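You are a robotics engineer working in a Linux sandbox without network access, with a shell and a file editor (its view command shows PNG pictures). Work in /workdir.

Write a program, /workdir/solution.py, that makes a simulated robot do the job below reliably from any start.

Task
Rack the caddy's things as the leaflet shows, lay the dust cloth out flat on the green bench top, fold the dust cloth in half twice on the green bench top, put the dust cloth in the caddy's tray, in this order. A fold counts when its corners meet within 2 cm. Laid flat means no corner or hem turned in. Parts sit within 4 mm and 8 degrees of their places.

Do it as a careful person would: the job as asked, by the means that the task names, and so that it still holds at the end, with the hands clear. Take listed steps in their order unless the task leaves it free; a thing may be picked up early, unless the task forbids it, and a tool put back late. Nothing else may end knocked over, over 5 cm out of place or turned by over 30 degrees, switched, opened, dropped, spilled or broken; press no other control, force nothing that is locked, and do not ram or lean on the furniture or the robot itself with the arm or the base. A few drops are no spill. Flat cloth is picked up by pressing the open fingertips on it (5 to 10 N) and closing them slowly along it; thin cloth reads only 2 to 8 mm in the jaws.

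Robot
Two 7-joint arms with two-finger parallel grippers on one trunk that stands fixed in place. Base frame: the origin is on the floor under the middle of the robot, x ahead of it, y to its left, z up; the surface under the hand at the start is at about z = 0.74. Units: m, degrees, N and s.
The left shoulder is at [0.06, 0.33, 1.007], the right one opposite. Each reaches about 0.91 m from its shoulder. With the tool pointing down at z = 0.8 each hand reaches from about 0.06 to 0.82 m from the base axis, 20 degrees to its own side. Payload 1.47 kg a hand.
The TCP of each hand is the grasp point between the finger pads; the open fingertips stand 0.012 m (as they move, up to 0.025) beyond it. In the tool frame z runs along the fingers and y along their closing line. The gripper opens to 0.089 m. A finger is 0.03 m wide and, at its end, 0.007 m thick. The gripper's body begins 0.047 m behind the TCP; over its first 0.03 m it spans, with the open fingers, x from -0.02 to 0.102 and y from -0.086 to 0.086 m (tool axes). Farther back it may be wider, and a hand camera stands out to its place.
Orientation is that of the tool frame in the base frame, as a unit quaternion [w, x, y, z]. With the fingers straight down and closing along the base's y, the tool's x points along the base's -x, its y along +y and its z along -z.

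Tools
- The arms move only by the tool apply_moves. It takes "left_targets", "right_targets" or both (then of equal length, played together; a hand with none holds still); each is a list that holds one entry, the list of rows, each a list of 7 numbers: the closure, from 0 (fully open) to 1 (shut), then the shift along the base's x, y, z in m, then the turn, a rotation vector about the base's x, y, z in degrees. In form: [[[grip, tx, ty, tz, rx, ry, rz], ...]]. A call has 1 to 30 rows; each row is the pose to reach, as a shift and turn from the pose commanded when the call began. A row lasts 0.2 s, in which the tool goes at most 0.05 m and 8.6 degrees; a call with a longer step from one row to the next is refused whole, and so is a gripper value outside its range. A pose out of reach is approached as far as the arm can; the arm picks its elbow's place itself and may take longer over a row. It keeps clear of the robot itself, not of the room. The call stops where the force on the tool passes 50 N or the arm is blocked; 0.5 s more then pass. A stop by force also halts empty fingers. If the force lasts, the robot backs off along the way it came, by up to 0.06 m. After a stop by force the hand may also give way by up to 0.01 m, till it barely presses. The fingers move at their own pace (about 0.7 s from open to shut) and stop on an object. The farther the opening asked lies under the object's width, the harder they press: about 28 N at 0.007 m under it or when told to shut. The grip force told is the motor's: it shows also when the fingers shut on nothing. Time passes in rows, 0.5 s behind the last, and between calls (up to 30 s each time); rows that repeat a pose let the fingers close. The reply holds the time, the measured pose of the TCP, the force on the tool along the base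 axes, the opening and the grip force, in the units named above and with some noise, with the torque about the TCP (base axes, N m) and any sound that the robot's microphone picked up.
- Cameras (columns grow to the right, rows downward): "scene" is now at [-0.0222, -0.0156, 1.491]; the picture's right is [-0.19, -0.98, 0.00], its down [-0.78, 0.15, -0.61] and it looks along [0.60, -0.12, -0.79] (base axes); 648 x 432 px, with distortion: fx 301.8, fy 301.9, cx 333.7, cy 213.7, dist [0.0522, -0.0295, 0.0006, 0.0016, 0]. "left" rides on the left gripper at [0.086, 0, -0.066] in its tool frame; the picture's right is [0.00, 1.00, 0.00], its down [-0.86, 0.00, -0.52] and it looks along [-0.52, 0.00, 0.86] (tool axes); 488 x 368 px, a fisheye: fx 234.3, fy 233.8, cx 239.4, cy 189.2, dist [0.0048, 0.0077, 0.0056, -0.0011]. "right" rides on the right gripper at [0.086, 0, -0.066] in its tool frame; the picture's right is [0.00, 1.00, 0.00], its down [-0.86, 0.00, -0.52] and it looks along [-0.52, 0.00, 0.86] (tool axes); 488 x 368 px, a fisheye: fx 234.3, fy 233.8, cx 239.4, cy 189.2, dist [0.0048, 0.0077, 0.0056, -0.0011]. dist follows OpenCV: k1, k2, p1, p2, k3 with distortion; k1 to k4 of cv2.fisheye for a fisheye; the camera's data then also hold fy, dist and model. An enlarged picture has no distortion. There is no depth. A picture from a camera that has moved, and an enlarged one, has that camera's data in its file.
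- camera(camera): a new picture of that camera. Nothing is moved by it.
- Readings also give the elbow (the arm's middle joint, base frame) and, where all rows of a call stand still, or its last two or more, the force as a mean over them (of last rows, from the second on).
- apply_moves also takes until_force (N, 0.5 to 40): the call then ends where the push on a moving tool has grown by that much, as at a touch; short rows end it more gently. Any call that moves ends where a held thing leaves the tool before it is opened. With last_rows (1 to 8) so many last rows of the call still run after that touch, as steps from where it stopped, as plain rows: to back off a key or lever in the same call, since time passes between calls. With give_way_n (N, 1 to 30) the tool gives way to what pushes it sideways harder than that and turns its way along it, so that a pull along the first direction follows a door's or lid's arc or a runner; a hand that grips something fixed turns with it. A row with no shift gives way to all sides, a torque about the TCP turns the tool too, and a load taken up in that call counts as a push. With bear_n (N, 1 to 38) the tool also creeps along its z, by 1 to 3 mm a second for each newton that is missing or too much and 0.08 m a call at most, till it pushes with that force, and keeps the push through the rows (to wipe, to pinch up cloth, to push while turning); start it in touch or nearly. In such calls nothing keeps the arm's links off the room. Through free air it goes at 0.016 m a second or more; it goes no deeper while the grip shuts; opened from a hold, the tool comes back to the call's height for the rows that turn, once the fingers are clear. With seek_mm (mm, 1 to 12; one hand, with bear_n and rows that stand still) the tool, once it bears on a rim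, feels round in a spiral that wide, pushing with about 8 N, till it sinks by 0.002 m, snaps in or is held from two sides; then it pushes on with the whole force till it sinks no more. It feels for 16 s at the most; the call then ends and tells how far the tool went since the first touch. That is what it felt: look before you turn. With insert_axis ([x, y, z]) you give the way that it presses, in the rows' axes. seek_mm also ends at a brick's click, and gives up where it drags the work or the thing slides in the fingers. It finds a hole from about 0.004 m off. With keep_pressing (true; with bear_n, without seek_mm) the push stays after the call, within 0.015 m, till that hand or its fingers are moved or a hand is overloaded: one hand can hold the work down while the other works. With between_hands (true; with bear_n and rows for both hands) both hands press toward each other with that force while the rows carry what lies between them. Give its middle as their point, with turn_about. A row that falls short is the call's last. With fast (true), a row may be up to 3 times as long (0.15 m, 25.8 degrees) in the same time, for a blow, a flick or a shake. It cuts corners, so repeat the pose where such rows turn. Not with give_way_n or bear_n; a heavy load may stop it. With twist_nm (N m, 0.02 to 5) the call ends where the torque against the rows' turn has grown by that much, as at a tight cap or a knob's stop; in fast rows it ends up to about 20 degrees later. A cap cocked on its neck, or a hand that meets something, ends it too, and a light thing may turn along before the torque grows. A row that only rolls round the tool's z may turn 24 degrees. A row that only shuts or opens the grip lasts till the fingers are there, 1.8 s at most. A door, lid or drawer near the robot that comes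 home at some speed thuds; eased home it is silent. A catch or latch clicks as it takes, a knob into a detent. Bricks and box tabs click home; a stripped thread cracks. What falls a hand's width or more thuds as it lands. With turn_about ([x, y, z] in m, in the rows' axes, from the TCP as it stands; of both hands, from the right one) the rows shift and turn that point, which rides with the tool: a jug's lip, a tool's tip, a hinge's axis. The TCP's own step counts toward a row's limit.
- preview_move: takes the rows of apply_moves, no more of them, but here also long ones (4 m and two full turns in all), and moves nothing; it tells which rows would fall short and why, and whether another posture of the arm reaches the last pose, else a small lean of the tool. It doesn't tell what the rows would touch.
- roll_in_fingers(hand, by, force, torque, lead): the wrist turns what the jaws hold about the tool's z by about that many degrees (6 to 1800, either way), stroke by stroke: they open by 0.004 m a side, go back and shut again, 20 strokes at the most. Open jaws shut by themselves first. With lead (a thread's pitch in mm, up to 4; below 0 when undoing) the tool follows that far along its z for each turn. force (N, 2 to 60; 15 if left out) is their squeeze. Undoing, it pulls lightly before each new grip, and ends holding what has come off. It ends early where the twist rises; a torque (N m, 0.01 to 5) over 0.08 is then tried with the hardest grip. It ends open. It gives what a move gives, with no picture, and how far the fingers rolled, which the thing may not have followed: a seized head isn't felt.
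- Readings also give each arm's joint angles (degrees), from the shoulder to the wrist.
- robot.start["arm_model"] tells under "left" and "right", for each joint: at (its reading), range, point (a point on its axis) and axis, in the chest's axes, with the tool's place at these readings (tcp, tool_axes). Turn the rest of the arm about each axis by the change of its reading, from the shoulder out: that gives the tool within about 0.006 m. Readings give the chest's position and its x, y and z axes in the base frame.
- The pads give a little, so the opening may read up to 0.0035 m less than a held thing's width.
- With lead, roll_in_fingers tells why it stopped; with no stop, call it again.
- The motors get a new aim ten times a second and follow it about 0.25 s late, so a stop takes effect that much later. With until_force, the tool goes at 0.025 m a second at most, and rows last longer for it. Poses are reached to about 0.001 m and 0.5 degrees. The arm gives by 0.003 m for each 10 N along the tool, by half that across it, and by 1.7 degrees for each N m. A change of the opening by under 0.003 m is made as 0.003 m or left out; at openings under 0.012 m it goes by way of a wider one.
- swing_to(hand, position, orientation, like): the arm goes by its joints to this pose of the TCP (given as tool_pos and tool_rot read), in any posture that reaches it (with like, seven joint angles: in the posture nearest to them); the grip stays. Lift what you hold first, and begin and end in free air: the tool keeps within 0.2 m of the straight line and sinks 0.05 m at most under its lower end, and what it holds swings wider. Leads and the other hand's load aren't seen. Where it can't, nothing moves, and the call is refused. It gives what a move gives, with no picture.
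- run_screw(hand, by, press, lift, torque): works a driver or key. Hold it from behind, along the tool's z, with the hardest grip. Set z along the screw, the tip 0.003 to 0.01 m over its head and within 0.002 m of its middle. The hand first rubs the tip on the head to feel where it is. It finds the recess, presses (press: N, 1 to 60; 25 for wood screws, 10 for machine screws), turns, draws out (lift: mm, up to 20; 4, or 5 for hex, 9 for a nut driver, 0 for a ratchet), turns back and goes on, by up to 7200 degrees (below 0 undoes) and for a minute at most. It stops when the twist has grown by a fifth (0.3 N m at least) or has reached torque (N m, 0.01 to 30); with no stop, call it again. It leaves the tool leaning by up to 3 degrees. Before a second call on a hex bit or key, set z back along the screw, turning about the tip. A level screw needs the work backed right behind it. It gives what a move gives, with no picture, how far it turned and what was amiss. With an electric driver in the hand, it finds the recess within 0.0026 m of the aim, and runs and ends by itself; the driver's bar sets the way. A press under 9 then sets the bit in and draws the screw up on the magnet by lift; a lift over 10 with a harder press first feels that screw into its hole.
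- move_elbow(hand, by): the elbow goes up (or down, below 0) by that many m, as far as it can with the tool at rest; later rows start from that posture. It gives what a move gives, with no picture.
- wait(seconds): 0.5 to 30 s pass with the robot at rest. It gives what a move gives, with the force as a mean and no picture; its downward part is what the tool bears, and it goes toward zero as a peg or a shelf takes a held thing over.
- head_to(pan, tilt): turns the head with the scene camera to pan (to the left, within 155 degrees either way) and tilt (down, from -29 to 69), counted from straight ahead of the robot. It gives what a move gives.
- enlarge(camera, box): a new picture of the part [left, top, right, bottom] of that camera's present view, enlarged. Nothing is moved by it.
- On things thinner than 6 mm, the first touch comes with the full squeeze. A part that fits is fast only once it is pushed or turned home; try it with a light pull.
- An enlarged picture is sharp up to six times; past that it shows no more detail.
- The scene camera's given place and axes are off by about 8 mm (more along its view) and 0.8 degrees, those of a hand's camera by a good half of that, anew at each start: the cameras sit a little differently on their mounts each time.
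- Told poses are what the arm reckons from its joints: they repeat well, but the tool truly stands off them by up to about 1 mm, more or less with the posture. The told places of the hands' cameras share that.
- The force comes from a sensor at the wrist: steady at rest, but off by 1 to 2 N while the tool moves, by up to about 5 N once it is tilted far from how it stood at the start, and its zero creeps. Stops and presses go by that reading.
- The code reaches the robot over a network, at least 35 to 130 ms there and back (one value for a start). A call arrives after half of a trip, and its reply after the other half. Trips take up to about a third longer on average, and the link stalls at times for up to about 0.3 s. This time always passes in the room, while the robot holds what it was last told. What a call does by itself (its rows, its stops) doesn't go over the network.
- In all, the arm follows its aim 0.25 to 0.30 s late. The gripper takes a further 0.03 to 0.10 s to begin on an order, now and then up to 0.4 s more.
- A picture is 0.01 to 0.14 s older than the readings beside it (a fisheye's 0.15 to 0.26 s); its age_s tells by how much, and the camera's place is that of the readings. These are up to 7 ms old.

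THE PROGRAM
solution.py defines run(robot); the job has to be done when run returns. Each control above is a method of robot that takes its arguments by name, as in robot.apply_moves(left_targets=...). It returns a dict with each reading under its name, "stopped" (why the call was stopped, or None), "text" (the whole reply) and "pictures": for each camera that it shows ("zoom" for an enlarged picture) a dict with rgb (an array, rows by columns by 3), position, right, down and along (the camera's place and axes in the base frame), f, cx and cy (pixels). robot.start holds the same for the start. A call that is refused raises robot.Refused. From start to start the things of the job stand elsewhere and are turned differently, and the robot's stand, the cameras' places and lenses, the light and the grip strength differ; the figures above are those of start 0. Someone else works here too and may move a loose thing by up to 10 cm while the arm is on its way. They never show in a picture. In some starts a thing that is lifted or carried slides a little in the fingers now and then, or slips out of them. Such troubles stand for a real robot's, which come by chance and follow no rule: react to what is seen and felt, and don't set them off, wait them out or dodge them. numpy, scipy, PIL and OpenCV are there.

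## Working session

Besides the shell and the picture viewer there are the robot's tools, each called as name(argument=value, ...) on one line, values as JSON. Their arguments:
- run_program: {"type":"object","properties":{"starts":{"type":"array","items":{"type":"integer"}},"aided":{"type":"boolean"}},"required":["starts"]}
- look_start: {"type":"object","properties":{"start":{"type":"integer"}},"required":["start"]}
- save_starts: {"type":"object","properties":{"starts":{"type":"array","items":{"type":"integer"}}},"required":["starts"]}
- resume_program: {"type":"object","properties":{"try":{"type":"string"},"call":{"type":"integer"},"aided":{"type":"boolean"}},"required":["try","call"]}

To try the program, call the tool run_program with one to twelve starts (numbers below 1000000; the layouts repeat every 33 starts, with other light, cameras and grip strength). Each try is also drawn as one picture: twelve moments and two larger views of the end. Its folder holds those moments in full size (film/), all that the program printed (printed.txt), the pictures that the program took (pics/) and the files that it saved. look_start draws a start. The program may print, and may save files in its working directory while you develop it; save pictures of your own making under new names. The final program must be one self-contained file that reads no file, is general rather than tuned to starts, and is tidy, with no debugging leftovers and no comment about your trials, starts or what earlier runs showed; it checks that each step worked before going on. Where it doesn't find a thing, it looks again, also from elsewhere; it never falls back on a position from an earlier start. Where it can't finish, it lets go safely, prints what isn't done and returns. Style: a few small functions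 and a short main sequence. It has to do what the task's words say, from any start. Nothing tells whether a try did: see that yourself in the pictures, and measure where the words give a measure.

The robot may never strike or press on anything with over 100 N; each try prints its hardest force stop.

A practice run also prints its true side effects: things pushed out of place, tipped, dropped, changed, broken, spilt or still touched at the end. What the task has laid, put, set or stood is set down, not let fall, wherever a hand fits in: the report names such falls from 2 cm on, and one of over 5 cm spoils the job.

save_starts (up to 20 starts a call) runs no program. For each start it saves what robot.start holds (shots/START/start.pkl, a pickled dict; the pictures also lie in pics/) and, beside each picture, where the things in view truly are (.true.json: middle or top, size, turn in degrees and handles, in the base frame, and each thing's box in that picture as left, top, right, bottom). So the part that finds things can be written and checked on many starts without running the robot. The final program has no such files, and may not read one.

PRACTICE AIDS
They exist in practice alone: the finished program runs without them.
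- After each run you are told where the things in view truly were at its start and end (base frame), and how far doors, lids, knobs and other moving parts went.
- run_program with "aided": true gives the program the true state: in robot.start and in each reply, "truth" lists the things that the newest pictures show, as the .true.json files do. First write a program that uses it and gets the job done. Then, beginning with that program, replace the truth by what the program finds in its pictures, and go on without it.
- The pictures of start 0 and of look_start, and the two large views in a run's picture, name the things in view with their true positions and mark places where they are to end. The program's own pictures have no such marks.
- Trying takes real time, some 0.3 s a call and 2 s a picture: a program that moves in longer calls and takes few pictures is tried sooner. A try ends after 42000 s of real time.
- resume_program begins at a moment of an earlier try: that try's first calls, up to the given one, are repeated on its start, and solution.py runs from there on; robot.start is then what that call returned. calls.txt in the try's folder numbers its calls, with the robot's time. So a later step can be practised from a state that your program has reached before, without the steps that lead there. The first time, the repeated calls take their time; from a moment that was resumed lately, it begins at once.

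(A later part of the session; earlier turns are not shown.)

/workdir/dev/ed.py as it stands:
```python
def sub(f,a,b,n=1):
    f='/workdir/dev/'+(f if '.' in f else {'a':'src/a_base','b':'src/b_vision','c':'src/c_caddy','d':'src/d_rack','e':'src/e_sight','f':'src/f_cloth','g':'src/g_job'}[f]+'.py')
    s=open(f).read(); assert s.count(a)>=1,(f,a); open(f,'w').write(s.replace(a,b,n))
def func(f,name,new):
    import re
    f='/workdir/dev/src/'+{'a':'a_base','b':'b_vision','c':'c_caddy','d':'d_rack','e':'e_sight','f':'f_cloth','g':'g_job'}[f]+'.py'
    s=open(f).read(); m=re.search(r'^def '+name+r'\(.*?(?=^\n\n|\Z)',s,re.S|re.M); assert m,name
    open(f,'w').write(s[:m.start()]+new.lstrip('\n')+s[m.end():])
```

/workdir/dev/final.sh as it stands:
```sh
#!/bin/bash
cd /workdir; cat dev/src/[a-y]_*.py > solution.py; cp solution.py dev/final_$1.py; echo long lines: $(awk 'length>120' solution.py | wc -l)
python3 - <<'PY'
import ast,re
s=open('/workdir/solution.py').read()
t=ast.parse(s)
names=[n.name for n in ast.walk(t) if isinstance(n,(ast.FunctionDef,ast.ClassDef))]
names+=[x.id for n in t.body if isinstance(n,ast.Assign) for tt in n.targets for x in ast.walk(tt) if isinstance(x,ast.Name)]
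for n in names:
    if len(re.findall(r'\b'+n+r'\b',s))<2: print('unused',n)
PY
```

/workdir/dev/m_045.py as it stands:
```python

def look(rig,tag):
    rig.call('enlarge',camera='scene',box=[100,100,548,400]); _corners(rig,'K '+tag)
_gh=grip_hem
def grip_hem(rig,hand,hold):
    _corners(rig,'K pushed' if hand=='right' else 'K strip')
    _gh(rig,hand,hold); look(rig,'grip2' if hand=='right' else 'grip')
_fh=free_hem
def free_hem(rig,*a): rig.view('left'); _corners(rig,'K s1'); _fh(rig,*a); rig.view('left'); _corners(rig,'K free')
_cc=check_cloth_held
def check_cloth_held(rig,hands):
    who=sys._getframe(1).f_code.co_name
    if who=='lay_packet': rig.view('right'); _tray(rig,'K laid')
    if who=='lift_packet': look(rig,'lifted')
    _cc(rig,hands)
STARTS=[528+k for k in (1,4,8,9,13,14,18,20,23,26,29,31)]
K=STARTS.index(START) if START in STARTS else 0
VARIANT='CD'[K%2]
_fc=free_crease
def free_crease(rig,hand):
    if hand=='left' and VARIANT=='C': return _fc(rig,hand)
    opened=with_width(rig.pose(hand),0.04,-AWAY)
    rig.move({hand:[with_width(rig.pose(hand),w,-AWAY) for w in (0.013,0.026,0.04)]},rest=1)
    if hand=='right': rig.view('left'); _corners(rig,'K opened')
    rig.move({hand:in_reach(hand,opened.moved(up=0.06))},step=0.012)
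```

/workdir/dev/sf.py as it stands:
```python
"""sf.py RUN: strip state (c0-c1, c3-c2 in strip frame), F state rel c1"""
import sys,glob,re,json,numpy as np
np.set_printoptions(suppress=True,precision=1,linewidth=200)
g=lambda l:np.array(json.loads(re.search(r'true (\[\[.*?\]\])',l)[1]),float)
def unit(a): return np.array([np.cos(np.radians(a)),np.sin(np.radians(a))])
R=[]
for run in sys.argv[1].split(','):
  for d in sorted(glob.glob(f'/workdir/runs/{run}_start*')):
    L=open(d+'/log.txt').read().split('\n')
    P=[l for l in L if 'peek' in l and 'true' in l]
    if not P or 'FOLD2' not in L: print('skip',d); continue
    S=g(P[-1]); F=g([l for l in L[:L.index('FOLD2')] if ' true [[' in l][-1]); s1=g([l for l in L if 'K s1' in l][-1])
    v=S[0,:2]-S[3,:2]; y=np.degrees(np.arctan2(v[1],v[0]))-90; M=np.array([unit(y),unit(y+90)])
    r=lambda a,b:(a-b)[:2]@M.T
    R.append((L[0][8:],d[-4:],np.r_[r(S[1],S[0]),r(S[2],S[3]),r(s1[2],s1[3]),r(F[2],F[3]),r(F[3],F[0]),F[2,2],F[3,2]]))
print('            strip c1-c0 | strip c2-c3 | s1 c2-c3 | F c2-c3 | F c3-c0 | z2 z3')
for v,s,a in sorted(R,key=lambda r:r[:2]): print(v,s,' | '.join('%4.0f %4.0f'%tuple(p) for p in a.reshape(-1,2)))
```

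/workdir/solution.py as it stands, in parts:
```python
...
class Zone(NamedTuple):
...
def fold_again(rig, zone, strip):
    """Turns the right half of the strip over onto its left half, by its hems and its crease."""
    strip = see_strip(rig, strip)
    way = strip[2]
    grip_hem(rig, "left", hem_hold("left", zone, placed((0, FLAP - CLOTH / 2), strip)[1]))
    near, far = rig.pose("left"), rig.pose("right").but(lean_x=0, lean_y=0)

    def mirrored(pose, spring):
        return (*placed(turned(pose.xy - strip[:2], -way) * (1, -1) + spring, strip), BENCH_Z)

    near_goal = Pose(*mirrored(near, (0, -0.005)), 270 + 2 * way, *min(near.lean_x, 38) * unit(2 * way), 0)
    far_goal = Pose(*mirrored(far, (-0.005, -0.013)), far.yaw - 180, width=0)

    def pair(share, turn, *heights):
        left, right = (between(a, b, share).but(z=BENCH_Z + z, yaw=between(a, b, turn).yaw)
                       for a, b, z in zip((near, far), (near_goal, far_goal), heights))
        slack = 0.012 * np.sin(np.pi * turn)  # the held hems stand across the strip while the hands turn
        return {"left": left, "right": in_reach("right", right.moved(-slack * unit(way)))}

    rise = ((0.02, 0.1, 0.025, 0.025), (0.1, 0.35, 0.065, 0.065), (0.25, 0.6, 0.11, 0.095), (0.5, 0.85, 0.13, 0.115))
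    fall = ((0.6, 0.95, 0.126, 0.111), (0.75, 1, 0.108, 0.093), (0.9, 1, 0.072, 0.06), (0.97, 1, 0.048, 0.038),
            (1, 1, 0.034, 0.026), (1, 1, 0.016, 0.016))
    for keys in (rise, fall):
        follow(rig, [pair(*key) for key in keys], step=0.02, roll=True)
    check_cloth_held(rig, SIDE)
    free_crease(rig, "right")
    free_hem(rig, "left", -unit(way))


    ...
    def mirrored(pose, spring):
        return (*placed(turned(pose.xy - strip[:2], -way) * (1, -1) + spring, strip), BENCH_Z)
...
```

run_program(starts=[1123,1124,1127,1129,1131,1133,1135,1136,1140,1142,1145,1150], aided=true)

```text
start 1123: the program ran to its end; ended at 199 s after 95 calls; force stops 0; side effects: none; picture: runs/069_start1123/film.png
truly, at the start (base frame, m): blue tester pot middle [0.573, -0.278, 0.774], turned -121.0 degrees; green tester pot middle [0.699, -0.352, 0.774], turned -121.0 degrees; red tester pot middle [0.625, -0.478, 0.774], turned -121.0 degrees; roller sleeve middle [0.562, -0.441, 0.796], turned 149.0 degrees; roller sleeve middle [0.499, -0.403, 0.796], turned 149.0 degrees; yellow edging tape middle [0.634, -0.398, 0.758], turned 149.0 degrees; purple edging tape middle [0.565, -0.357, 0.758], turned 149.0 degrees; sanding sponge middle [0.636, -0.315, 0.783], turned 59.0 degrees; dust cloth middle [0.593, 0.341, 0.757], its own corners [[0.716, 0.437, 0.745], [0.506, 0.453, 0.745], [0.458, 0.255, 0.755], [0.684, 0.23, 0.745]], 42% lying open; green bench top top [0.721, 0.03, 0.74], turned -90.0 degrees; caddy's tray top [0.599, -0.378, 0.746], turned 149.0 degrees; cloth tray middle [0.593, 0.339, 0.748], turned -96.0 degrees; paint caddy middle [0.57, -0.427, 0.775], turned 149.0 degrees
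truly, at the end (base frame, m): blue tester pot middle [0.573, -0.278, 0.774], turned -121.0 degrees; green tester pot middle [0.699, -0.352, 0.774], turned -121.0 degrees; red tester pot middle [0.625, -0.478, 0.774], turned -121.0 degrees; roller sleeve middle [0.562, -0.441, 0.796], turned 149.0 degrees; roller sleeve middle [0.499, -0.403, 0.796], turned 149.0 degrees; yellow edging tape middle [0.634, -0.398, 0.758], turned 149.0 degrees; purple edging tape middle [0.565, -0.357, 0.758], turned 149.0 degrees; sanding sponge middle [0.636, -0.315, 0.783], turned 59.0 degrees; dust cloth middle [0.476, 0.103, 0.746], its own corners [[0.415, 0.195, 0.741], [0.413, 0.184, 0.742], [0.398, 0.182, 0.741], [0.406, 0.185, 0.746]], 27% lying open; green bench top top [0.721, 0.03, 0.74], turned -90.0 degrees; caddy's tray top [0.599, -0.378, 0.746], turned 149.0 degrees

start 1124: the program ran to its end; ended at 213 s after 107 calls; force stops 0; side effects: none; picture: runs/069_start1124/film.png
truly, at the start (base frame, m): blue tester pot middle [0.77, -0.356, 0.774], turned 174.0 degrees; green tester pot middle [0.755, -0.501, 0.774], turned 174.0 degrees; red tester pot middle [0.61, -0.487, 0.774], turned 174.0 degrees; roller sleeve middle [0.617, -0.414, 0.796], turned 84.0 degrees; roller sleeve middle [0.625, -0.342, 0.796], turned 84.0 degrees; yellow edging tape middle [0.686, -0.461, 0.758], turned 84.0 degrees; purple edging tape middle [0.694, -0.382, 0.758], turned 84.0 degrees; sanding sponge middle [0.763, -0.429, 0.783], turned -6.0 degrees; dust cloth middle [0.575, 0.127, 0.757], its own corners [[0.709, 0.208, 0.745], [0.502, 0.249, 0.745], [0.431, 0.059, 0.755], [0.652, 0.006, 0.745]], 43% lying open; green bench top top [0.721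, -0.12, 0.74], turned -90.0 degrees; caddy's tray top [0.69, -0.421, 0.746], turned 84.0 degrees; cloth tray middle [0.575, 0.125, 0.748], turned -103.0 degrees
truly, at the end (base frame, m): blue tester pot middle [0.761, -0.483, 0.774], turned 179.0 degrees; green tester pot middle [0.757, -0.636, 0.774], turned 179.0 degrees; red tester pot middle [0.61, -0.622, 0.774], turned 172.0 degrees; roller sleeve middle [0.617, -0.55, 0.796], turned 85.0 degrees; roller sleeve middle [0.62, -0.473, 0.796], turned 87.0 degrees; yellow edging tape middle [0.684, -0.595, 0.758], turned 87.0 degrees; purple edging tape middle [0.686, -0.51, 0.758], turned 88.0 degrees; sanding sponge middle [0.758, -0.562, 0.783], turned -3.0 degrees; dust cloth middle [0.468, -0.112, 0.745], its own corners [[0.408, -0.015, 0.741], [0.405, -0.024, 0.743], [0.41, -0.014, 0.742], [0.411, -0.015, 0.745]], 27% lying open; green bench top top [0.721, -0.12, 0.74], turned -90.0 degrees; caddy's tray top [0.69, -0.562, 0.746], turned 84.0 degrees

start 1127: the program ran to its end; ended at 190 s after 95 calls; force stops 0; side effects: none; picture: runs/069_start1127/film.png
truly, at the start (base frame, m): blue tester pot middle [0.785, -0.399, 0.774], turned 158.0 degrees; green tester pot middle [0.731, -0.534, 0.774], turned 158.0 degrees; red tester pot middle [0.595, -0.481, 0.774], turned 158.0 degrees; roller sleeve middle [0.622, -0.413, 0.796], turned 68.0 degrees; roller sleeve middle [0.649, -0.345, 0.796], turned 68.0 degrees; yellow edging tape middle [0.675, -0.477, 0.758], turned 68.0 degrees; purple edging tape middle [0.705, -0.402, 0.758], turned 68.0 degrees; sanding sponge middle [0.758, -0.467, 0.783], turned -22.0 degrees; dust cloth middle [0.604, 0.392, 0.757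], its own corners [[0.714, 0.502, 0.745], [0.504, 0.492, 0.745], [0.481, 0.29, 0.755], [0.708, 0.293, 0.745]], 42% lying open; green bench top top [0.671, 0.03, 0.74], turned -90.0 degrees; caddy's tray top [0.69, -0.44, 0.746], turned 68.0 degrees
truly, at the end (base frame, m): blue tester pot middle [0.785, -0.399, 0.774], turned 158.0 degrees; green tester pot middle [0.731, -0.534, 0.774], turned 158.0 degrees; red tester pot middle [0.595, -0.481, 0.774], turned 158.0 degrees; roller sleeve middle [0.622, -0.413, 0.796], turned 68.0 degrees; roller sleeve middle [0.649, -0.345, 0.796], turned 68.0 degrees; yellow edging tape middle [0.675, -0.477, 0.758], turned 68.0 degrees; purple edging tape middle [0.705, -0.402, 0.758], turned 68.0 degrees; sanding sponge middle [0.758, -0.467, 0.783], turned -22.0 degrees; dust cloth middle [0.428, 0.074, 0.746], its own corners [[0.368, 0.168, 0.741], [0.365, 0.155, 0.743], [0.351, 0.155, 0.744], [0.361, 0.157, 0.746]], 27% lying open; green bench top top [0.671, 0.03, 0.74], turned -90.0 degrees; caddy's tray top [0.69, -0.44, 0.746], turned 68.0 degrees

start 1129: the program ran to its end; ended at 214 s after 106 calls; force stops 0; side effects: none; picture: runs/069_start1129/film.png
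truly, at the start (base frame, m): blue tester pot middle [0.424, -0.289, 0.774], turned -80.0 degrees; green tester pot middle [0.568, -0.265, 0.774], turned -80.0 degrees; red tester pot middle [0.592, -0.409, 0.774], turned -80.0 degrees; roller sleeve middle [0.52, -0.421, 0.796], turned -170.0 degrees; roller sleeve middle [0.448, -0.433, 0.796], turned -170.0 degrees; yellow edging tape middle [0.547, -0.342, 0.758], turned -170.0 degrees; purple edging tape middle [0.468, -0.355, 0.758], turned -170.0 degrees; sanding sponge middle [0.496, -0.277, 0.783], turned 100.0 degrees; dust cloth middle [0.6, 0.289, 0.757], its own corners [[0.718, 0.391, 0.745], [0.507, 0.397, 0.745], [0.469, 0.197, 0.755], [0.697, 0.183, 0.745]], 42% lying open; green bench top top [0.671, -0.02, 0.74], turned -90.0 degrees; caddy's tray top [0.508, -0.349, 0.746], turned -170.0 degrees; paint caddy middle [0.517, -0.405, 0.775], turned -170.0 degrees; cloth tray middle [0.6, 0.287, 0.748], turned -93.0 degrees
truly, at the end (base frame, m): blue tester pot middle [0.425, -0.313, 0.774], turned -82.0 degrees; green tester pot middle [0.569, -0.294, 0.774], turned -82.0 degrees; red tester pot middle [0.591, -0.436, 0.774], turned -82.0 degrees; roller sleeve middle [0.518, -0.448, 0.796], turned -172.0 degrees; roller sleeve middle [0.446, -0.459, 0.796], turned -172.0 degrees; yellow edging tape middle [0.548, -0.369, 0.758], turned -172.0 degrees; purple edging tape middle [0.468, -0.38, 0.758], turned -172.0 degrees; sanding sponge middle [0.497, -0.305, 0.783], turned 98.0 degrees; dust cloth middle [0.426, 0.07, 0.746], its own corners [[0.362, 0.164, 0.741], [0.361, 0.154, 0.743], [0.356, 0.152, 0.743], [0.359, 0.154, 0.746]], 26% lying open; green bench top top [0.671, -0.02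, 0.74], turned -90.0 degrees; caddy's tray top [0.508, -0.377, 0.746], turned -171.0 degrees

start 1131: the program ran to its end; ended at 215 s after 105 calls; force stops 0; side effects: none; picture: runs/069_start1131/film.png
truly, at the start (base frame, m): blue tester pot middle [0.617, -0.567, 0.774], turned 76.0 degrees; green tester pot middle [0.475, -0.532, 0.774], turned 76.0 degrees; red tester pot middle [0.51, -0.39, 0.774], turned 76.0 degrees; roller sleeve middle [0.581, -0.407, 0.796], turned -14.0 degrees; roller sleeve middle [0.652, -0.425, 0.796], turned -14.0 degrees; yellow edging tape middle [0.524, -0.469, 0.758], turned -14.0 degrees; purple edging tape middle [0.603, -0.488, 0.758], turned -14.0 degrees; sanding sponge middle [0.546, -0.549, 0.783], turned -104.0 degrees; dust cloth middle [0.708, 0.27, 0.757], its own corners [[0.775, 0.411, 0.745], [0.58, 0.331, 0.745], [0.626, 0.132, 0.755], [0.84, 0.211, 0.745]], 43% lying open; green bench top top [0.721, -0.07, 0.74], turned -90.0 degrees; caddy's tray top [0.564, -0.478, 0.746], turned -14.0 degrees; paint caddy middle [0.577, -0.423, 0.775], turned -14.0 degrees
truly, at the end (base frame, m): blue tester pot middle [0.618, -0.615, 0.774], turned 75.0 degrees; green tester pot middle [0.475, -0.571, 0.774], turned 73.0 degrees; red tester pot middle [0.515, -0.43, 0.774], turned 74.0 degrees; roller sleeve middle [0.585, -0.452, 0.796], turned -16.0 degrees; roller sleeve middle [0.655, -0.472, 0.796], turned -14.0 degrees; yellow edging tape middle [0.528, -0.509, 0.758], turned -15.0 degrees; purple edging tape middle [0.605, -0.531, 0.758], turned -16.0 degrees; sanding sponge middle [0.547, -0.593, 0.783], turned -106.0 degrees; dust cloth middle [0.484, 0.041, 0.746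], its own corners [[0.418, 0.134, 0.741], [0.415, 0.125, 0.743], [0.413, 0.119, 0.748], [0.419, 0.126, 0.748]], 25% lying open; green bench top top [0.721, -0.07, 0.74], turned -90.0 degrees; caddy's tray top [0.566, -0.525, 0.746], turned -14.0 degrees

start 1133: the program ran to its end; ended at 240 s after 116 calls; force stops 0; side effects: none; picture: runs/069_start1133/film.png
truly, at the start (base frame, m): blue tester pot middle [0.413, -0.173, 0.774], turned -38.0 degrees; green tester pot middle [0.502, -0.058, 0.774], turned -38.0 degrees; red tester pot middle [0.617, -0.147, 0.774], turned -38.0 degrees; roller sleeve middle [0.573, -0.205, 0.796], turned -128.0 degrees; roller sleeve middle [0.528, -0.262, 0.796], turned -128.0 degrees; yellow edging tape middle [0.539, -0.128, 0.758], turned -128.0 degrees; purple edging tape middle [0.49, -0.192, 0.758], turned -128.0 degrees; sanding sponge middle [0.457, -0.116, 0.783], turned 142.0 degrees; dust cloth middle [0.618, 0.216, 0.757], its own corners [[0.719, 0.336, 0.745], [0.51, 0.308, 0.745], [0.504, 0.105, 0.755], [0.731, 0.127, 0.745]], 42% lying open; green bench top top [0.671, -0.02, 0.74], turned -90.0 degrees; caddy's tray top [0.515, -0.16, 0.746], turned -128.0 degrees; paint caddy middle [0.56, -0.195, 0.775], turned -128.0 degrees; cloth tray middle [0.619, 0.214, 0.748], turned -84.0 degrees
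truly, at the end (base frame, m): blue tester pot middle [0.41, -0.48, 0.774], turned -43.0 degrees; green tester pot middle [0.506, -0.386, 0.774], turned -47.0 degrees; red tester pot middle [0.612, -0.467, 0.774], turned -40.0 degrees; roller sleeve middle [0.567, -0.535, 0.796], turned -128.0 degrees; roller sleeve middle [0.509, -0.582, 0.796], turned -135.0 degrees; yellow edging tape middle [0.537, -0.451, 0.758], turned -131.0 degrees; purple edging tape middle [0.478, -0.496, 0.758], turned -132.0 degrees; sanding sponge middle [0.453, -0.444, 0.783], turned 141.0 degrees; dust cloth middle [0.427, -0.016, 0.746], its own corners [[0.364, 0.076, 0.741], [0.361, 0.069, 0.742], [0.354, 0.063, 0.749], [0.365, 0.072, 0.747]], 26% lying open; green bench top top [0.671, -0.02, 0.74], turned -90.0 degrees; caddy's tray top [0.514, -0.493, 0.746], turned -128.0 degrees

start 1135: the program ran to its end; ended at 217 s after 106 calls; force stops 0; side effects: none; picture: runs/069_start1135/film.png
truly, at the start (base frame, m): blue tester pot middle [0.576, -0.315, 0.774], turned -71.0 degrees; green tester pot middle [0.714, -0.267, 0.774], turned -71.0 degrees; red tester pot middle [0.762, -0.405, 0.774], turned -71.0 degrees; roller sleeve middle [0.693, -0.429, 0.796], turned -161.0 degrees; roller sleeve middle [0.624, -0.453, 0.796], turned -161.0 degrees; yellow edging tape middle [0.707, -0.347, 0.758], turned -161.0 degrees; purple edging tape middle [0.631, -0.373, 0.758], turned -161.0 degrees; sanding sponge middle [0.645, -0.291, 0.783], turned 109.0 degrees; dust cloth middle [0.717, 0.252, 0.757], its own corners [[0.839, 0.35, 0.745], [0.629, 0.364, 0.745], [0.583, 0.165, 0.755], [0.81, 0.142, 0.745]], 43% lying open; green bench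 top top [0.821, -0.02, 0.74], turned -90.0 degrees; caddy's tray top [0.669, -0.36, 0.746], turned -161.0 degrees; cloth tray middle [0.717, 0.25, 0.748], turned -95.0 degrees
truly, at the end (base frame, m): blue tester pot middle [0.576, -0.381, 0.774], turned -71.0 degrees; green tester pot middle [0.709, -0.326, 0.774], turned -68.0 degrees; red tester pot middle [0.761, -0.458, 0.774], turned -67.0 degrees; roller sleeve middle [0.693, -0.488, 0.796], turned -156.0 degrees; roller sleeve middle [0.624, -0.518, 0.796], turned -159.0 degrees; yellow edging tape middle [0.703, -0.404, 0.758], turned -158.0 degrees; purple edging tape middle [0.63, -0.437, 0.758], turned -159.0 degrees; sanding sponge middle [0.642, -0.356, 0.783], turned 112.0 degrees; dust cloth middle [0.586, 0.037, 0.747], its own corners [[0.52, 0.13, 0.741], [0.518, 0.123, 0.743], [0.515, 0.116, 0.747], [0.529, 0.123, 0.747]], 26% lying open; green bench top top [0.821, -0.02, 0.74], turned -90.0 degrees; caddy's tray top [0.667, -0.423, 0.746], turned -159.0 degrees

start 1136: the program ran to its end; ended at 192 s after 95 calls; force stops 0; side effects: none; picture: runs/069_start1136/film.png
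truly, at the start (base frame, m): blue tester pot middle [0.634, -0.597, 0.774], turned 94.0 degrees; green tester pot middle [0.488, -0.607, 0.774], turned 94.0 degrees; red tester pot middle [0.478, -0.462, 0.774], turned 94.0 degrees; roller sleeve middle [0.551, -0.457, 0.796], turned 4.0 degrees; roller sleeve middle [0.624, -0.452, 0.796], turned 4.0 degrees; yellow edging tape middle [0.516, -0.532, 0.758], turned 4.0 degrees; purple edging tape middle [0.596, -0.527, 0.758], turned 4.0 degrees; sanding sponge middle [0.561, -0.602, 0.783], turned -86.0 degrees; dust cloth middle [0.44, 0.289, 0.757], its own corners [[0.544, 0.405, 0.745], [0.335, 0.383, 0.745], [0.323, 0.18, 0.755], [0.55, 0.196, 0.745]], 43% lying open; green bench top top [0.571, 0.03, 0.74], turned -90.0 degrees; caddy's tray top [0.556, -0.53, 0.746], turned 4.0 degrees; leaflet middle [0.72, 0.08, 0.873], turned -94.0 degrees; cloth tray middle [0.441, 0.286, 0.748], turned -85.0 degrees; paint caddy middle [0.552, -0.473, 0.775], turned 4.0 degrees
truly, at the end (base frame, m): blue tester pot middle [0.634, -0.597, 0.774], turned 94.0 degrees; green tester pot middle [0.488, -0.607, 0.774], turned 94.0 degrees; red tester pot middle [0.478, -0.462, 0.774], turned 94.0 degrees; roller sleeve middle [0.551, -0.457, 0.796], turned 4.0 degrees; roller sleeve middle [0.624, -0.452, 0.796], turned 4.0 degrees; yellow edging tape middle [0.516, -0.532, 0.758], turned 4.0 degrees; purple edging tape middle [0.596, -0.527, 0.758], turned 4.0 degrees; sanding sponge middle [0.561, -0.602, 0.783], turned -86.0 degrees; dust cloth middle [0.327, 0.053, 0.747], its own corners [[0.262, 0.14, 0.741], [0.258, 0.13, 0.742], [0.25, 0.128, 0.748], [0.263, 0.136, 0.75]], 25% lying open; green bench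 top top [0.571, 0.03, 0.74], turned -90.0 degrees; caddy's tray top [0.556, -0.53, 0.746], turned 4.0 degrees

start 1140: the program ran to its end; ended at 239 s after 116 calls; force stops 0; side effects: none; picture: runs/069_start1140/film.png
truly, at the start (base frame, m): blue tester pot middle [0.545, -0.002, 0.774], turned -88.0 degrees; green tester pot middle [0.69, 0.004, 0.774], turned -88.0 degrees; red tester pot middle [0.697, -0.142, 0.774], turned -88.0 degrees; roller sleeve middle [0.624, -0.145, 0.796], turned -178.0 degrees; roller sleeve middle [0.551, -0.148, 0.796], turned -178.0 degrees; yellow edging tape middle [0.661, -0.07, 0.758], turned -178.0 degrees; purple edging tape middle [0.581, -0.074, 0.758], turned -178.0 degrees; sanding sponge middle [0.618, 0.001, 0.783], turned 92.0 degrees; dust cloth middle [0.691, 0.281, 0.757], its own corners [[0.827, 0.359, 0.745], [0.621, 0.404, 0.745], [0.546, 0.215, 0.755], [0.766, 0.158, 0.745]], 42% lying open; green bench top top [0.821, 0.03, 0.74], turned -90.0 degrees; caddy's tray top [0.621, -0.072, 0.746], turned -178.0 degrees; paint caddy middle [0.623, -0.129, 0.775], turned -178.0 degrees
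truly, at the end (base frame, m): blue tester pot middle [0.553, -0.319, 0.774], turned -88.0 degrees; green tester pot middle [0.68, -0.294, 0.774], turned -80.0 degrees; red tester pot middle [0.701, -0.406, 0.774], turned -75.0 degrees; roller sleeve middle [0.63, -0.442, 0.796], turned -162.0 degrees; roller sleeve middle [0.55, -0.464, 0.796], turned -178.0 degrees; yellow edging tape middle [0.654, -0.347, 0.758], turned -167.0 degrees; purple edging tape middle [0.58, -0.381, 0.758], turned -171.0 degrees; sanding sponge middle [0.617, -0.312, 0.783], turned 98.0 degrees; dust cloth middle [0.579, 0.053, 0.746], its own corners [[0.516, 0.148, 0.741], [0.514, 0.138, 0.743], [0.506, 0.132, 0.744], [0.512, 0.137, 0.747]], 26% lying open; green bench top top [0.821, 0.03, 0.74], turned -90.0 degrees; caddy's tray top [0.622, -0.386, 0.746], turned -178.0 degrees

start 1142: the program ran to its end; ended at 196 s after 97 calls; force stops 0; side effects: none; picture: runs/069_start1142/film.png
truly, at the start (base frame, m): blue tester pot middle [0.787, -0.318, 0.774], turned 178.0 degrees; green tester pot middle [0.781, -0.463, 0.774], turned 178.0 degrees; red tester pot middle [0.636, -0.458, 0.774], turned 178.0 degrees; roller sleeve middle [0.638, -0.385, 0.796], turned 88.0 degrees; roller sleeve middle [0.641, -0.312, 0.796], turned 88.0 degrees; yellow edging tape middle [0.71, -0.428, 0.758], turned 88.0 degrees; purple edging tape middle [0.713, -0.348, 0.758], turned 88.0 degrees; sanding sponge middle [0.784, -0.39, 0.783], turned -2.0 degrees; dust cloth middle [0.533, 0.374, 0.757], its own corners [[0.66, 0.465, 0.745], [0.451, 0.49, 0.745], [0.394, 0.294, 0.755], [0.619, 0.26, 0.745]], 43% lying open; green bench top top [0.671, 0.03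, 0.74], turned -90.0 degrees; caddy's tray top [0.711, -0.388, 0.746], turned 88.0 degrees; cloth tray middle [0.533, 0.372, 0.748], turned -98.0 degrees; leaflet middle [0.797, 0.143, 0.873], turned -91.0 degrees
truly, at the end (base frame, m): blue tester pot middle [0.787, -0.318, 0.774], turned 178.0 degrees; green tester pot middle [0.781, -0.463, 0.774], turned 178.0 degrees; red tester pot middle [0.636, -0.458, 0.774], turned 178.0 degrees; roller sleeve middle [0.638, -0.385, 0.796], turned 88.0 degrees; roller sleeve middle [0.641, -0.312, 0.796], turned 88.0 degrees; yellow edging tape middle [0.71, -0.428, 0.758], turned 88.0 degrees; purple edging tape middle [0.713, -0.348, 0.758], turned 88.0 degrees; sanding sponge middle [0.784, -0.39, 0.783], turned -2.0 degrees; dust cloth middle [0.43, 0.057, 0.746], its own corners [[0.369, 0.15, 0.741], [0.366, 0.142, 0.743], [0.358, 0.135, 0.743], [0.363, 0.143, 0.745]], 27% lying open; green bench top top [0.671, 0.03, 0.74], turned -90.0 degrees; caddy's tray top [0.711, -0.388, 0.746], turned 88.0 degrees

start 1145: the program ran to its end; ended at 262 s after 127 calls; force stops 0; side effects: none; picture: runs/069_start1145/film.png
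truly, at the start (base frame, m): blue tester pot middle [0.721, -0.531, 0.774], turned 70.0 degrees; green tester pot middle [0.584, -0.481, 0.774], turned 70.0 degrees; red tester pot middle [0.634, -0.344, 0.774], turned 70.0 degrees; roller sleeve middle [0.702, -0.369, 0.796], turned -20.0 degrees; roller sleeve middle [0.771, -0.394, 0.796], turned -20.0 degrees; yellow edging tape middle [0.64, -0.424, 0.758], turned -20.0 degrees; purple edging tape middle [0.715, -0.451, 0.758], turned -20.0 degrees; sanding sponge middle [0.653, -0.506, 0.783], turned -110.0 degrees; dust cloth middle [0.64, 0.154, 0.757], its own corners [[0.772, 0.237, 0.745], [0.564, 0.274, 0.745], [0.498, 0.081, 0.755], [0.721, 0.034, 0.745]], 43% lying open; green bench top top [0.771, -0.12, 0.74], turned -90.0 degrees; caddy's tray top [0.678, -0.438, 0.746], turned -20.0 degrees; cloth tray middle [0.64, 0.151, 0.748], turned -101.0 degrees; paint caddy middle [0.697, -0.384, 0.775], turned -20.0 degrees
truly, at the end (base frame, m): blue tester pot middle [0.743, -0.713, 0.774], turned 76.0 degrees; green tester pot middle [0.579, -0.689, 0.774], turned 68.0 degrees; red tester pot middle [0.632, -0.545, 0.774], turned 75.0 degrees; roller sleeve middle [0.706, -0.558, 0.796], turned -9.0 degrees; roller sleeve middle [0.777, -0.568, 0.796], turned -7.0 degrees; yellow edging tape middle [0.644, -0.619, 0.758], turned -14.0 degrees; purple edging tape middle [0.727, -0.63, 0.758], turned -13.0 degrees; sanding sponge middle [0.659, -0.707, 0.783], turned -105.0 degrees; dust cloth middle [0.528, -0.073, 0.745], its own corners [[0.464, 0.023, 0.741], [0.462, 0.013, 0.742], [0.457, 0.016, 0.744], [0.465, 0.017, 0.746]], 27% lying open; green bench top top [0.771, -0.12, 0.74], turned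 -90.0 degrees; caddy's tray top [0.681, -0.636, 0.746], turned -18.0 degrees

start 1150: the program ran to its end; ended at 219 s after 109 calls; force stops 0; side effects: none; picture: runs/069_start1150/film.png
truly, at the start (base frame, m): blue tester pot middle [0.708, -0.55, 0.774], turned 101.0 degrees; green tester pot middle [0.565, -0.579, 0.774], turned 101.0 degrees; red tester pot middle [0.536, -0.435, 0.774], turned 101.0 degrees; roller sleeve middle [0.608, -0.421, 0.796], turned 11.0 degrees; roller sleeve middle [0.68, -0.407, 0.796], turned 11.0 degrees; yellow edging tape middle [0.583, -0.501, 0.758], turned 11.0 degrees; purple edging tape middle [0.662, -0.485, 0.758], turned 11.0 degrees; sanding sponge middle [0.637, -0.564, 0.783], turned -79.0 degrees; dust cloth middle [0.626, 0.422, 0.757], its own corners [[0.735, 0.534, 0.745], [0.525, 0.522, 0.745], [0.504, 0.319, 0.755], [0.732, 0.325, 0.745]], 43% lying open; green bench top top [0.721, 0.08, 0.74], turned -90.0 degrees; caddy's tray top [0.622, -0.493, 0.746], turned 11.0 degrees; paint caddy middle [0.611, -0.437, 0.775], turned 11.0 degrees; leaflet middle [0.828, 0.054, 0.873], turned -102.0 degrees
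truly, at the end (base frame, m): blue tester pot middle [0.708, -0.55, 0.774], turned 101.0 degrees; green tester pot middle [0.565, -0.579, 0.774], turned 101.0 degrees; red tester pot middle [0.536, -0.435, 0.774], turned 101.0 degrees; roller sleeve middle [0.608, -0.421, 0.796], turned 11.0 degrees; roller sleeve middle [0.68, -0.407, 0.796], turned 11.0 degrees; yellow edging tape middle [0.583, -0.501, 0.758], turned 11.0 degrees; purple edging tape middle [0.662, -0.485, 0.758], turned 11.0 degrees; sanding sponge middle [0.637, -0.564, 0.783], turned -79.0 degrees; dust cloth middle [0.481, 0.077, 0.746], its own corners [[0.42, 0.173, 0.741], [0.417, 0.165, 0.743], [0.408, 0.154, 0.743], [0.416, 0.164, 0.746]], 26% lying open; green bench top top [0.721, 0.08, 0.74], turned -90.0 degrees; caddy's tray top [0.622, -0.493, 0.746], turned 11.0 degrees
```

```bash
cd /workdir/dev; ./py sf.py 069 | cut -c1-120; cd ../runs; for d in 069_start*; do echo $d $(grep -h VARIANT $d/log.txt) $(grep -h "^holds" $d/log.txt) $(grep -h "^AT" $d/log.txt | sed 's/.*l:\[[^]]*\] \[[^]]*\] \(F\[[^,]*\).*r:\[[^]]*\] \[[^]]*\] \(F\[[^,]*\).*/\1 \2/') $(grep -h " true \[\[" $d/log.txt | tail -1 | sed 's/.*spread/spread/') $(grep -hc "FAILED\|STOPPED\|SHORT" $d/log.txt); done; cd ../dev; timeout 400 ./py pw.py 069 | cut -c1-150
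```

```text
            strip c1-c0 | strip c2-c3 | s1 c2-c3 | F c2-c3 | F c3-c0 | z2 z3
p 1123    0  -12 |   -2   -4 |   -6   -2 |   -8   -4 |   -8  -11 |    1    6
p 1129    0  -11 |   -1   -4 |   -3   -2 |   -3   -2 |   -2  -10 |    3    6
p 1135   -1   -8 |   -3   -2 |   -4   -5 |  -13   -9 |   10   -6 |    7    7
p 1142    0   -8 |    0   -1 |   -4   -6 |   -4   -9 |   -5   -8 |    3    5
q 1124    0   -9 |    3   -5 |   -2   -1 |   -1    1 |    3    0 |    2    5
q 1131   -2   -9 |   -1   -0 |   -3   -5 |   -5   -8 |    2   -8 |    8    8
q 1136   -3  -10 |   -1   -3 |   -5   -6 |  -12   -9 |    1   -4 |    8   10
q 1145   -1  -11 |   -1   -2 |   -5   -2 |   -8   -2 |    2   -6 |    4    6
r 1127   -1  -13 |   -1   -7 |   -4    0 |  -10   -3 |   -5  -12 |    4    6
r 1133   -2   -8 |   -3   -0 |   -6   -7 |  -10  -10 |    1   -4 |    9    7
r 1140    0  -10 |   -1   -3 |   -4   -2 |   -5   -6 |   -3  -11 |    4    7
r 1150   -1   -8 |   -1   -2 |   -4   -6 |   -7  -11 |   -3   -9 |    3    6
069_start1123 VARIANT p holds [[27.4, -146.6], [149.2, -147.6]] F[-0.1 F[-0.4 F[-0.3 F[0.1 spread 21 1
069_start1124 VARIANT q holds [[27.0, -145.1], [149.8, -142.2]] F[-0.4 F[0.0 F[4.3 F[-3.6 spread 11 0
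069_start1127 VARIANT r holds [[29.6, -145.2], [151.5, -144.6]] F[1.3 F[-2.1 F[0.0 F[-1.0 spread 21 1
069_start1129 VARIANT p holds [[28.8, -146.3], [150.1, -143.7]] F[0.1 F[-0.6 F[0.3 F[-1.0 spread 14 1
069_start1131 VARIANT q holds [[27.3, -145.7], [148.2, -146.8]] F[-1.4 F[-0.1 F[-1.1 F[0.2 spread 17 1
069_start1133 VARIANT r holds [[25.6, -146.3], [148.2, -145.0]] F[0.5 F[-0.8 F[0.2 F[-0.3 spread 18 0
069_start1135 VARIANT p holds [[24.4, -145.8], [145.6, -144.5]] F[0.2 F[-0.1 F[-0.1 F[0.2 spread 16 2
069_start1136 VARIANT q holds [[28.7, -146.5], [151.5, -145.5]] F[1.1 F[-0.6 F[0.4 F[0.0 spread 18 0
069_start1140 VARIANT r holds [[24.7, -146.2], [145.3, -146.7]] F[0.4 F[-0.1 F[0.5 F[-0.3 spread 19 1
069_start1142 VARIANT p holds [[29.6, -145.9], [151.5, -142.9]] F[0.5 F[-0.1 F[0.4 F[0.0 spread 19 0
069_start1145 VARIANT q holds [[23.8, -146.5], [143.8, -144.1]] F[-0.2 F[0.1 F[1.4 F[-1.6 spread 10 0
069_start1150 VARIANT r holds [[27.6, -145.5], [149.1, -147.4]] F[0.8 F[-0.6 F[-0.2 F[-0.2 spread 23 1
1123 share 0.91 way  -7.3 shift [0. 2.] near [  0. 172.] B [169. 160.] top y 167 crease far 14 near 5
1124 share 0.92 way  -7.3 shift [-1. -2.] near [  0. 172.] B [169. 160.] top y 171 crease far 0 near 8
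1127 share 0.90 way  -8.7 shift [-0.  4.] near [  0. 173.] B [165. 163.] top y 169 crease far 13 near 6
1129 share 0.91 way  -7.2 shift [-2. -0.] near [ -0. 172.] B [169. 161.] top y 166 crease far 13 near 6
1131 share 0.94 way  -7.5 shift [1. 3.] near [  0. 171.] B [171. 159.] top y 164 crease far 12 near 6
1133 share 0.91 way  -7.5 shift [0. 1.] near [ -0. 170.] B [175. 157.] top y 164 crease far 8 near 9
1135 share 0.92 way  -7.3 shift [ 3. -1.] near [  0. 171.] B [170. 158.] top y 161 crease far 10 near 10
1136 share 0.92 way  -7.5 shift [-1.  1.] near [  0. 172.] B [167. 162.] top y 178 crease far 13 near 13
1140 share 0.89 way  -6.7 shift [1. 0.] near [ -0. 171.] B [172. 158.] top y 165 crease far 11 near 8
1142 share 0.91 way  -8.3 shift [0. 1.] near [  0. 173.] B [177. 162.] top y 168 crease far 13 near 9
1145 share 0.93 way  -6.3 shift [ 2. -3.] near [  0. 171.] B [168. 160.] top y 168 crease far -1 near 7
1150 share 0.94 way  -7.8 shift [1. 4.] near [  0. 170.] B [170. 160.] top y 164 crease far 8 near 5
```

View /tmp/a.png

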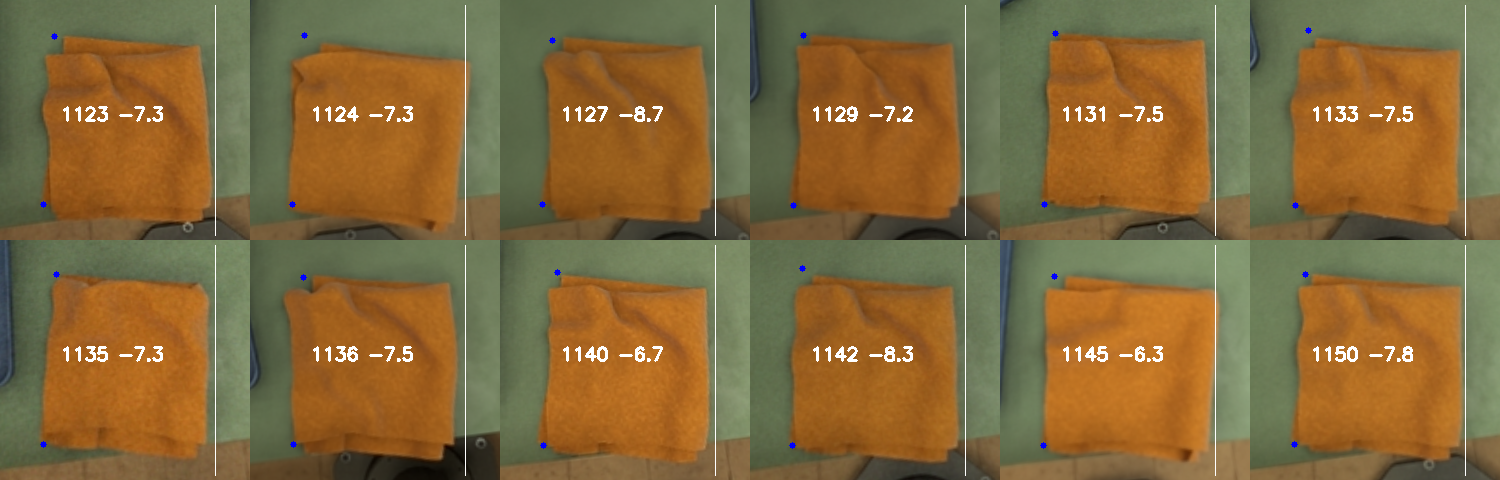

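```bash
cd /workdir/dev; cat > tr.py <<'EOF'
import sys,glob,re,json,numpy as np
np.set_printoptions(suppress=True,precision=0,linewidth=200)
g=lambda l:np.array(json.loads(re.search(r'true (\[\[.*?\]\])',l)[1]),float)
sp=lambda C:max(np.linalg.norm(a-b) for a in C for b in C)
def unit(a): return np.array([np.cos(np.radians(a)),np.sin(np.radians(a))])
A=[]
for run in sys.argv[1].split(','):
  for d in sorted(glob.glob(f'/workdir/runs/{run}_start*')):
    try: L=open(d+'/log.txt').read().split('\n')
    except: continue
    if 'FOLD2' not in L or not any(l.startswith('HOME') for l in L) or not any('K grip2' in l for l in L): continue
    F=g([l for l in L[:L.index('FOLD2')] if ' true [[' in l][-1]); G=g([l for l in L if 'K grip2' in l][-1]); H=g([l for l in L if l.startswith('HOME')][-1])
    if sp(H)>40: continue
    # tray frame -> packet frame: the corners lie in one quadrant
    m=H[:,:2].mean(0); k=np.round((np.degrees(np.arctan2(m[1],m[0]))-135)/90)*90; M=np.array([unit(k),unit(k+90)])
    H=np.c_[H[:,:2]@M.T,H[:,2]]
    row=[(X[[1,2,3],:2]-X[0,:2]).ravel() for X in (F,G,H)]; A.append(row)
    print(run,d[-4:],' | '.join(' '.join('%3.0f'%v for v in r) for r in row),'sp %2.0f %2.0f %2.0f'%(sp(F),sp(G),sp(H)),H[:,:2].mean(0))
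A=np.array(A); print(A.mean(0)); print(A.std(0)); print((A[:,2]-A[:,0]).mean(0),(A[:,2]-A[:,0]).std(0))
EOF
./py tr.py 055,056,058,059,060,061,062; cd ../runs; grep -h "FAILED\|STOPPED\|SHORT" 069_start*/log.txt | cut -c1-170
```

```text
059 t651   0  -6  -4 -11  13 -11 |  -1  -6  -3  -8   6 -10 |   3  -6   5  -6  19  -7 sp 20 12 21 [-79.  75.]
059 t652  -2  -9 -10  -8   8  -4 |   3  -6  -3  -4   8   0 |   1  -7  -2  -6  15   0 sp 19 21 19 [-77.  88.]
059 t653  -2 -12  -8 -16  -4 -10 |   1 -10  -4 -12  -3  -5 |   0 -11  -3 -13  -1  -6 sp 19 18 14 [-74.  72.]
059 t654  -5  -8  -9  -3   3  -3 |  -2  -6  -5   7   2  -1 |  -2  -1  -3  13   8   8 sp 14 16 14 [-84.  77.]
059 t655  -4  -8 -12 -10   0  -4 |  -3  -8  -8  -5   0   0 |  -4  -7  -1  -1  13   5 sp 19 18 21 [-74.  86.]
059 t656  -5  -9 -14  -9  -5  -5 |  -1  -9  -8  -8  -4  -4 |   2  -8   1  -7   8  -3 sp 18 20 10 [-81.  82.]
059 t657  -1 -11 -14 -15  -8 -16 |   2 -11  -9 -11  -6 -17 |  -1 -11 -15 -10 -10 -18 sp 21 25 22 [-74.  74.]
059 t673  -4 -10  -7  -9   0  -6 |  -5  -9  -7  -6  -3  -4 |   2  -8   4   0  12   3 sp 12 14 15 [-79.  79.]
059 t674  -1 -10  -3  -9   4  -5 |  -2 -10   0   0   4   3 |   1  -9   1  -2   9   2 sp 13 15 14 [-80.  80.]
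059 t679  -3  -8 -14  -9  -8  -6 |  -2  -8 -10  -9  -7  -6 |   0  -6  -8  -6  -3  -4 sp 17 24 11 [-81.  79.]
059 t692  -2  -7 -12 -16   2  -8 |  -1  -6 -10 -11   2  -4 |   1  -7  -2  -5  15   1 sp 22 18 18 [-79.  77.]
062 t686  -3 -10  -6  -7   2  -3 |  -2 -11  -4  -5   0  -3 |   2  -9   4  -2  11   3 sp 11 12 15 [-80.  76.]
062 t689  -2  -9 -18 -10  -7  -4 |  -1  -8 -15  -7  -5   0 |   1  -8 -14  -7  -4   0 sp 21 22 16 [-83.  78.]
062 t693  -2  -8  -8 -15   4  -5 |  -1  -8  -6 -11   4   0 |   2 -10   1 -12  13  -2 sp 18 16 16 [-83.  77.]
062 t700  -1 -12 -18  -8 -12 -10 |  -1 -11 -16  -6 -14 -15 |  -1  -9 -15  -4 -15 -14 sp 20 26 22 [-79.  84.]
062 t701  -3  -9 -12 -15  -4  -9 |  -4  -9 -10 -10  -6  -4 |  -2  -8  -8 -10  -2  -4 sp 21 19 13 [-83.  74.]
062 t702  -2 -10  -9 -15   1 -11 |   0  -9  -4 -10   2  -6 |   0 -11  -2 -11   6  -6 sp 20 17 12 [-81.  76.]
062 t703  -2  -9  -9 -14  -2  -9 |   1  -7  -5 -12   0  -3 |   0  -7  -5 -12   1  -3 sp 17 20 13 [-85.  78.]
062 t704  -1 -12 -10 -14   0 -12 |  -1 -11  -7  -8  -1  -6 |   2 -12  -3  -7   5  -4 sp 19 15 12 [-91.  74.]
062 t705  -1  -9  -5 -11   5  -7 |  -1  -9  -4  -4   0  -3 |   1 -11  -2  -5   3  -3 sp 12 10 11 [-88.  76.]
062 t708  -4  -9 -13 -14  -6  -9 |   1  -9  -5 -11  -1  -6 |  -1 -11  -7 -15  -1  -9 sp 20 22 17 [-80.  78.]
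[[ -2.  -9. -10. -11.  -1.  -7.]
 [ -1.  -9.  -7.  -7.  -1.  -4.]
 [  0.  -8.  -4.  -6.   5.  -3.]]
[[1. 2. 4. 3. 6. 3.]
 [2. 2. 4. 4. 5. 5.]
 [2. 2. 6. 6. 9. 6.]]
[3. 1. 7. 5. 6. 5.] [2. 2. 4. 4. 5. 4.]
SHORT right pinch [ 0.495  0.27   0.781 85.969  2.457 30.188  0.   ] 0.008 1 [45.8, 49.1, 7.3, 83.0, 27.5, 26.3, -59.2]
SHORT right pinch [ 0.517  0.313  0.782 91.68  -0.611 30.501  0.   ] 0.01 1 [42.1, 61.8, 14.4, 61.2, 13.8, 36.9, -54.7]
SHORT right pinch [ 0.506  0.216  0.782 88.405  0.997 30.397  0.   ] 0.009 1 [39.1, 43.7, 9.9, 92.0, 31.8, 26.0, -69.8]
SHORT right pinch [  0.652   0.163   0.785 104.908 -10.416  41.275   0.   ] 0.008 1 [17.5, 73.4, 28.5, 44.4, 17.1, 57.7, -88.9]
SHORT right grip [  0.569  -0.485   0.76  110.936  -0.218   0.289   0.022] 0.005 2 [-27.3, 26.9, 10.6, 113.4, -7.8, 40.4, -120.9]
SHORT right pinch [ 0.621  0.186  0.783 88.824  1.216 30.575  0.   ] 0.009 1 [32.2, 57.2, 8.1, 66.9, 26.7, 40.5, -71.3]
SHORT right pinch [ 0.585  0.23   0.781 78.044  6.604 29.989  0.   ] 0.009 1 [37.3, 54.5, 9.2, 74.4, 21.0, 28.5, -53.3]
SHORT right pinch [ 0.543  0.344  0.783 94.979 -2.997 38.535  0.   ] 0.012 1 [39.7, 75.6, 23.5, 40.9, 10.9, 41.3, -60.6]
```

```bash
cd /workdir/dev; cat >> tr.py <<'EOF'
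def S(r,dx,dy):
    C=np.vstack([[0,0],r.reshape(3,2)]); C[2:]+=(dx,dy); D=np.linalg.norm(C[:,None]-C[None],axis=2)
    return np.hypot(D.max(),3), max(D[0,1],D[2,3],D[0,3],D[1,2])
from scipy.stats import norm
for dx in (-2,0,2,4):
    print('dx',dx,' | '.join('dy %d F %4.1f%% H %4.1f%%'%(dy,*(100*np.mean([norm.sf(20,S(a[k],dx*f,dy)[0],2.5) for a in A]) for k,f in ((0,1),(2,1.2)))) for dy in (0,2,4,6)))
EOF
./py tr.py 055,056,058,059,060,061,062 | tail -4; cat m_045.py | cut -c1-200 | sed -n 15,40p
```

```text
dx -2 dy 0 F 33.2% H 15.7% | dy 2 F 23.1% H 14.4% | dy 4 F 16.4% H 15.4% | dy 6 F 13.2% H 20.3%
dx 0 dy 0 F 21.9% H 15.5% | dy 2 F 13.3% H 14.2% | dy 4 F  8.8% H 15.9% | dy 6 F  7.6% H 23.0%
dx 2 dy 0 F 14.1% H 16.6% | dy 2 F  7.4% H 17.7% | dy 4 F  4.9% H 22.3% | dy 6 F  4.8% H 29.9%
dx 4 dy 0 F 10.1% H 22.7% | dy 2 F  5.6% H 25.8% | dy 4 F  4.2% H 31.3% | dy 6 F  4.4% H 37.4%
    _cc(rig,hands)
STARTS=[528+k for k in (1,4,8,9,13,14,18,20,23,26,29,31)]
K=STARTS.index(START) if START in STARTS else 0
VARIANT='CD'[K%2]
_fc=free_crease
def free_crease(rig,hand):
    if hand=='left' and VARIANT=='C': return _fc(rig,hand)
    opened=with_width(rig.pose(hand),0.04,-AWAY)
    rig.move({hand:[with_width(rig.pose(hand),w,-AWAY) for w in (0.013,0.026,0.04)]},rest=1)
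    if hand=='right': rig.view('left'); _corners(rig,'K opened')
    rig.move({hand:in_reach(hand,opened.moved(up=0.06))},step=0.012)
```

```bash
cd /workdir/dev; python3 - <<'EOF'
from ed import *
sub('f','mirrored(near, (0, -0.005))','mirrored(near, (0, -0.003))')
sub('f','mirrored(far, (-0.005, -0.013))','mirrored(far, (-0.009, -0.013))')
sub('f','slack = 0.012 * np.sin(np.pi * turn)  # the held hems stand across the strip while the hands turn','slack = 0.026 * np.sin(np.pi * turn)  # turning the holds takes up cloth, and a taut band pleats')
EOF
./final.sh v9; diff final_v8.py final_v9.py; cmp final_v9.py ../solution.py
```

```text
long lines: 0
612a613,630
> def push_caddy(rig, survey, goal):
>     """Takes the tray by its wall, unless it has been moved, and slides it toward the goal; gives its likely frame."""
>     hold = wall_hold(survey, goal)
>     rig.move({"right": [in_reach("right", hold.but(z=HOVER_Z + 0.02))]}, rest=1)
>     frame = fit_caddy(rig.view("right"), survey.frame)
>     if frame is None or distance(frame[:2], survey.frame[:2]) > 0.008:
>         return survey.frame if frame is None else frame
>     hold = hold.moved((frame - survey.frame)[:2] / 2)
>     rig.move({"right": [hold.moved(up=0.06), hold.moved(up=0.022)]})
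>     if not rig.move({"right": hold}, until_force=5):
>         rig.grip("right", 0)
>         if rig.holds("right", 0.008):
>             rig.move({"right": riding(hold.but(width=0), survey.frame, goal)}, step=0.012, turn=2)
>             frame = goal
>     rig.let_go("right", hold.width, HOVER_Z + 0.02)
>     return frame
> 
> 
615c633
<     for _ in range(5):
---
>     for _ in range(8):
618,629c636
<         hold = wall_hold(survey, goal)
<         rig.move({"right": [in_reach("right", hold.but(z=HOVER_Z + 0.02))]}, rest=1)
<         frame = fit_caddy(rig.view("right"), survey.frame)
<         if frame is not None and distance(frame[:2], survey.frame[:2]) < 0.004:
<             rig.move({"right": [hold.moved(up=0.06), hold.moved(up=0.022)]})
<             if not rig.move({"right": hold}, until_force=5):
<                 rig.grip("right", 0)
<                 if rig.holds("right", 0.008):
<                     rig.move({"right": riding(hold.but(width=0), survey.frame, goal)}, step=0.012, turn=2)
<                     frame = goal
<             rig.let_go("right", hold.width, HOVER_Z + 0.02)
<         survey = survey_caddy(rig, survey.frame if frame is None else frame, survey.racked)
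---
>         survey = survey_caddy(rig, push_caddy(rig, survey, goal), survey.racked)
1160,1161c1167,1168
<     near_goal = Pose(*mirrored(near, (0, -0.005)), 270 + 2 * way, *min(near.lean_x, 38) * unit(2 * way), 0)
<     far_goal = Pose(*mirrored(far, (-0.005, -0.013)), far.yaw - 180, width=0)
---
>     near_goal = Pose(*mirrored(near, (0, -0.003)), 270 + 2 * way, *min(near.lean_x, 38) * unit(2 * way), 0)
>     far_goal = Pose(*mirrored(far, (-0.009, -0.013)), far.yaw - 180, width=0)
1166c1173
<         slack = 0.012 * np.sin(np.pi * turn)  # the held hems stand across the strip while the hands turn
---
>         slack = 0.026 * np.sin(np.pi * turn)  # turning the holds takes up cloth, and a taut band pleats
```

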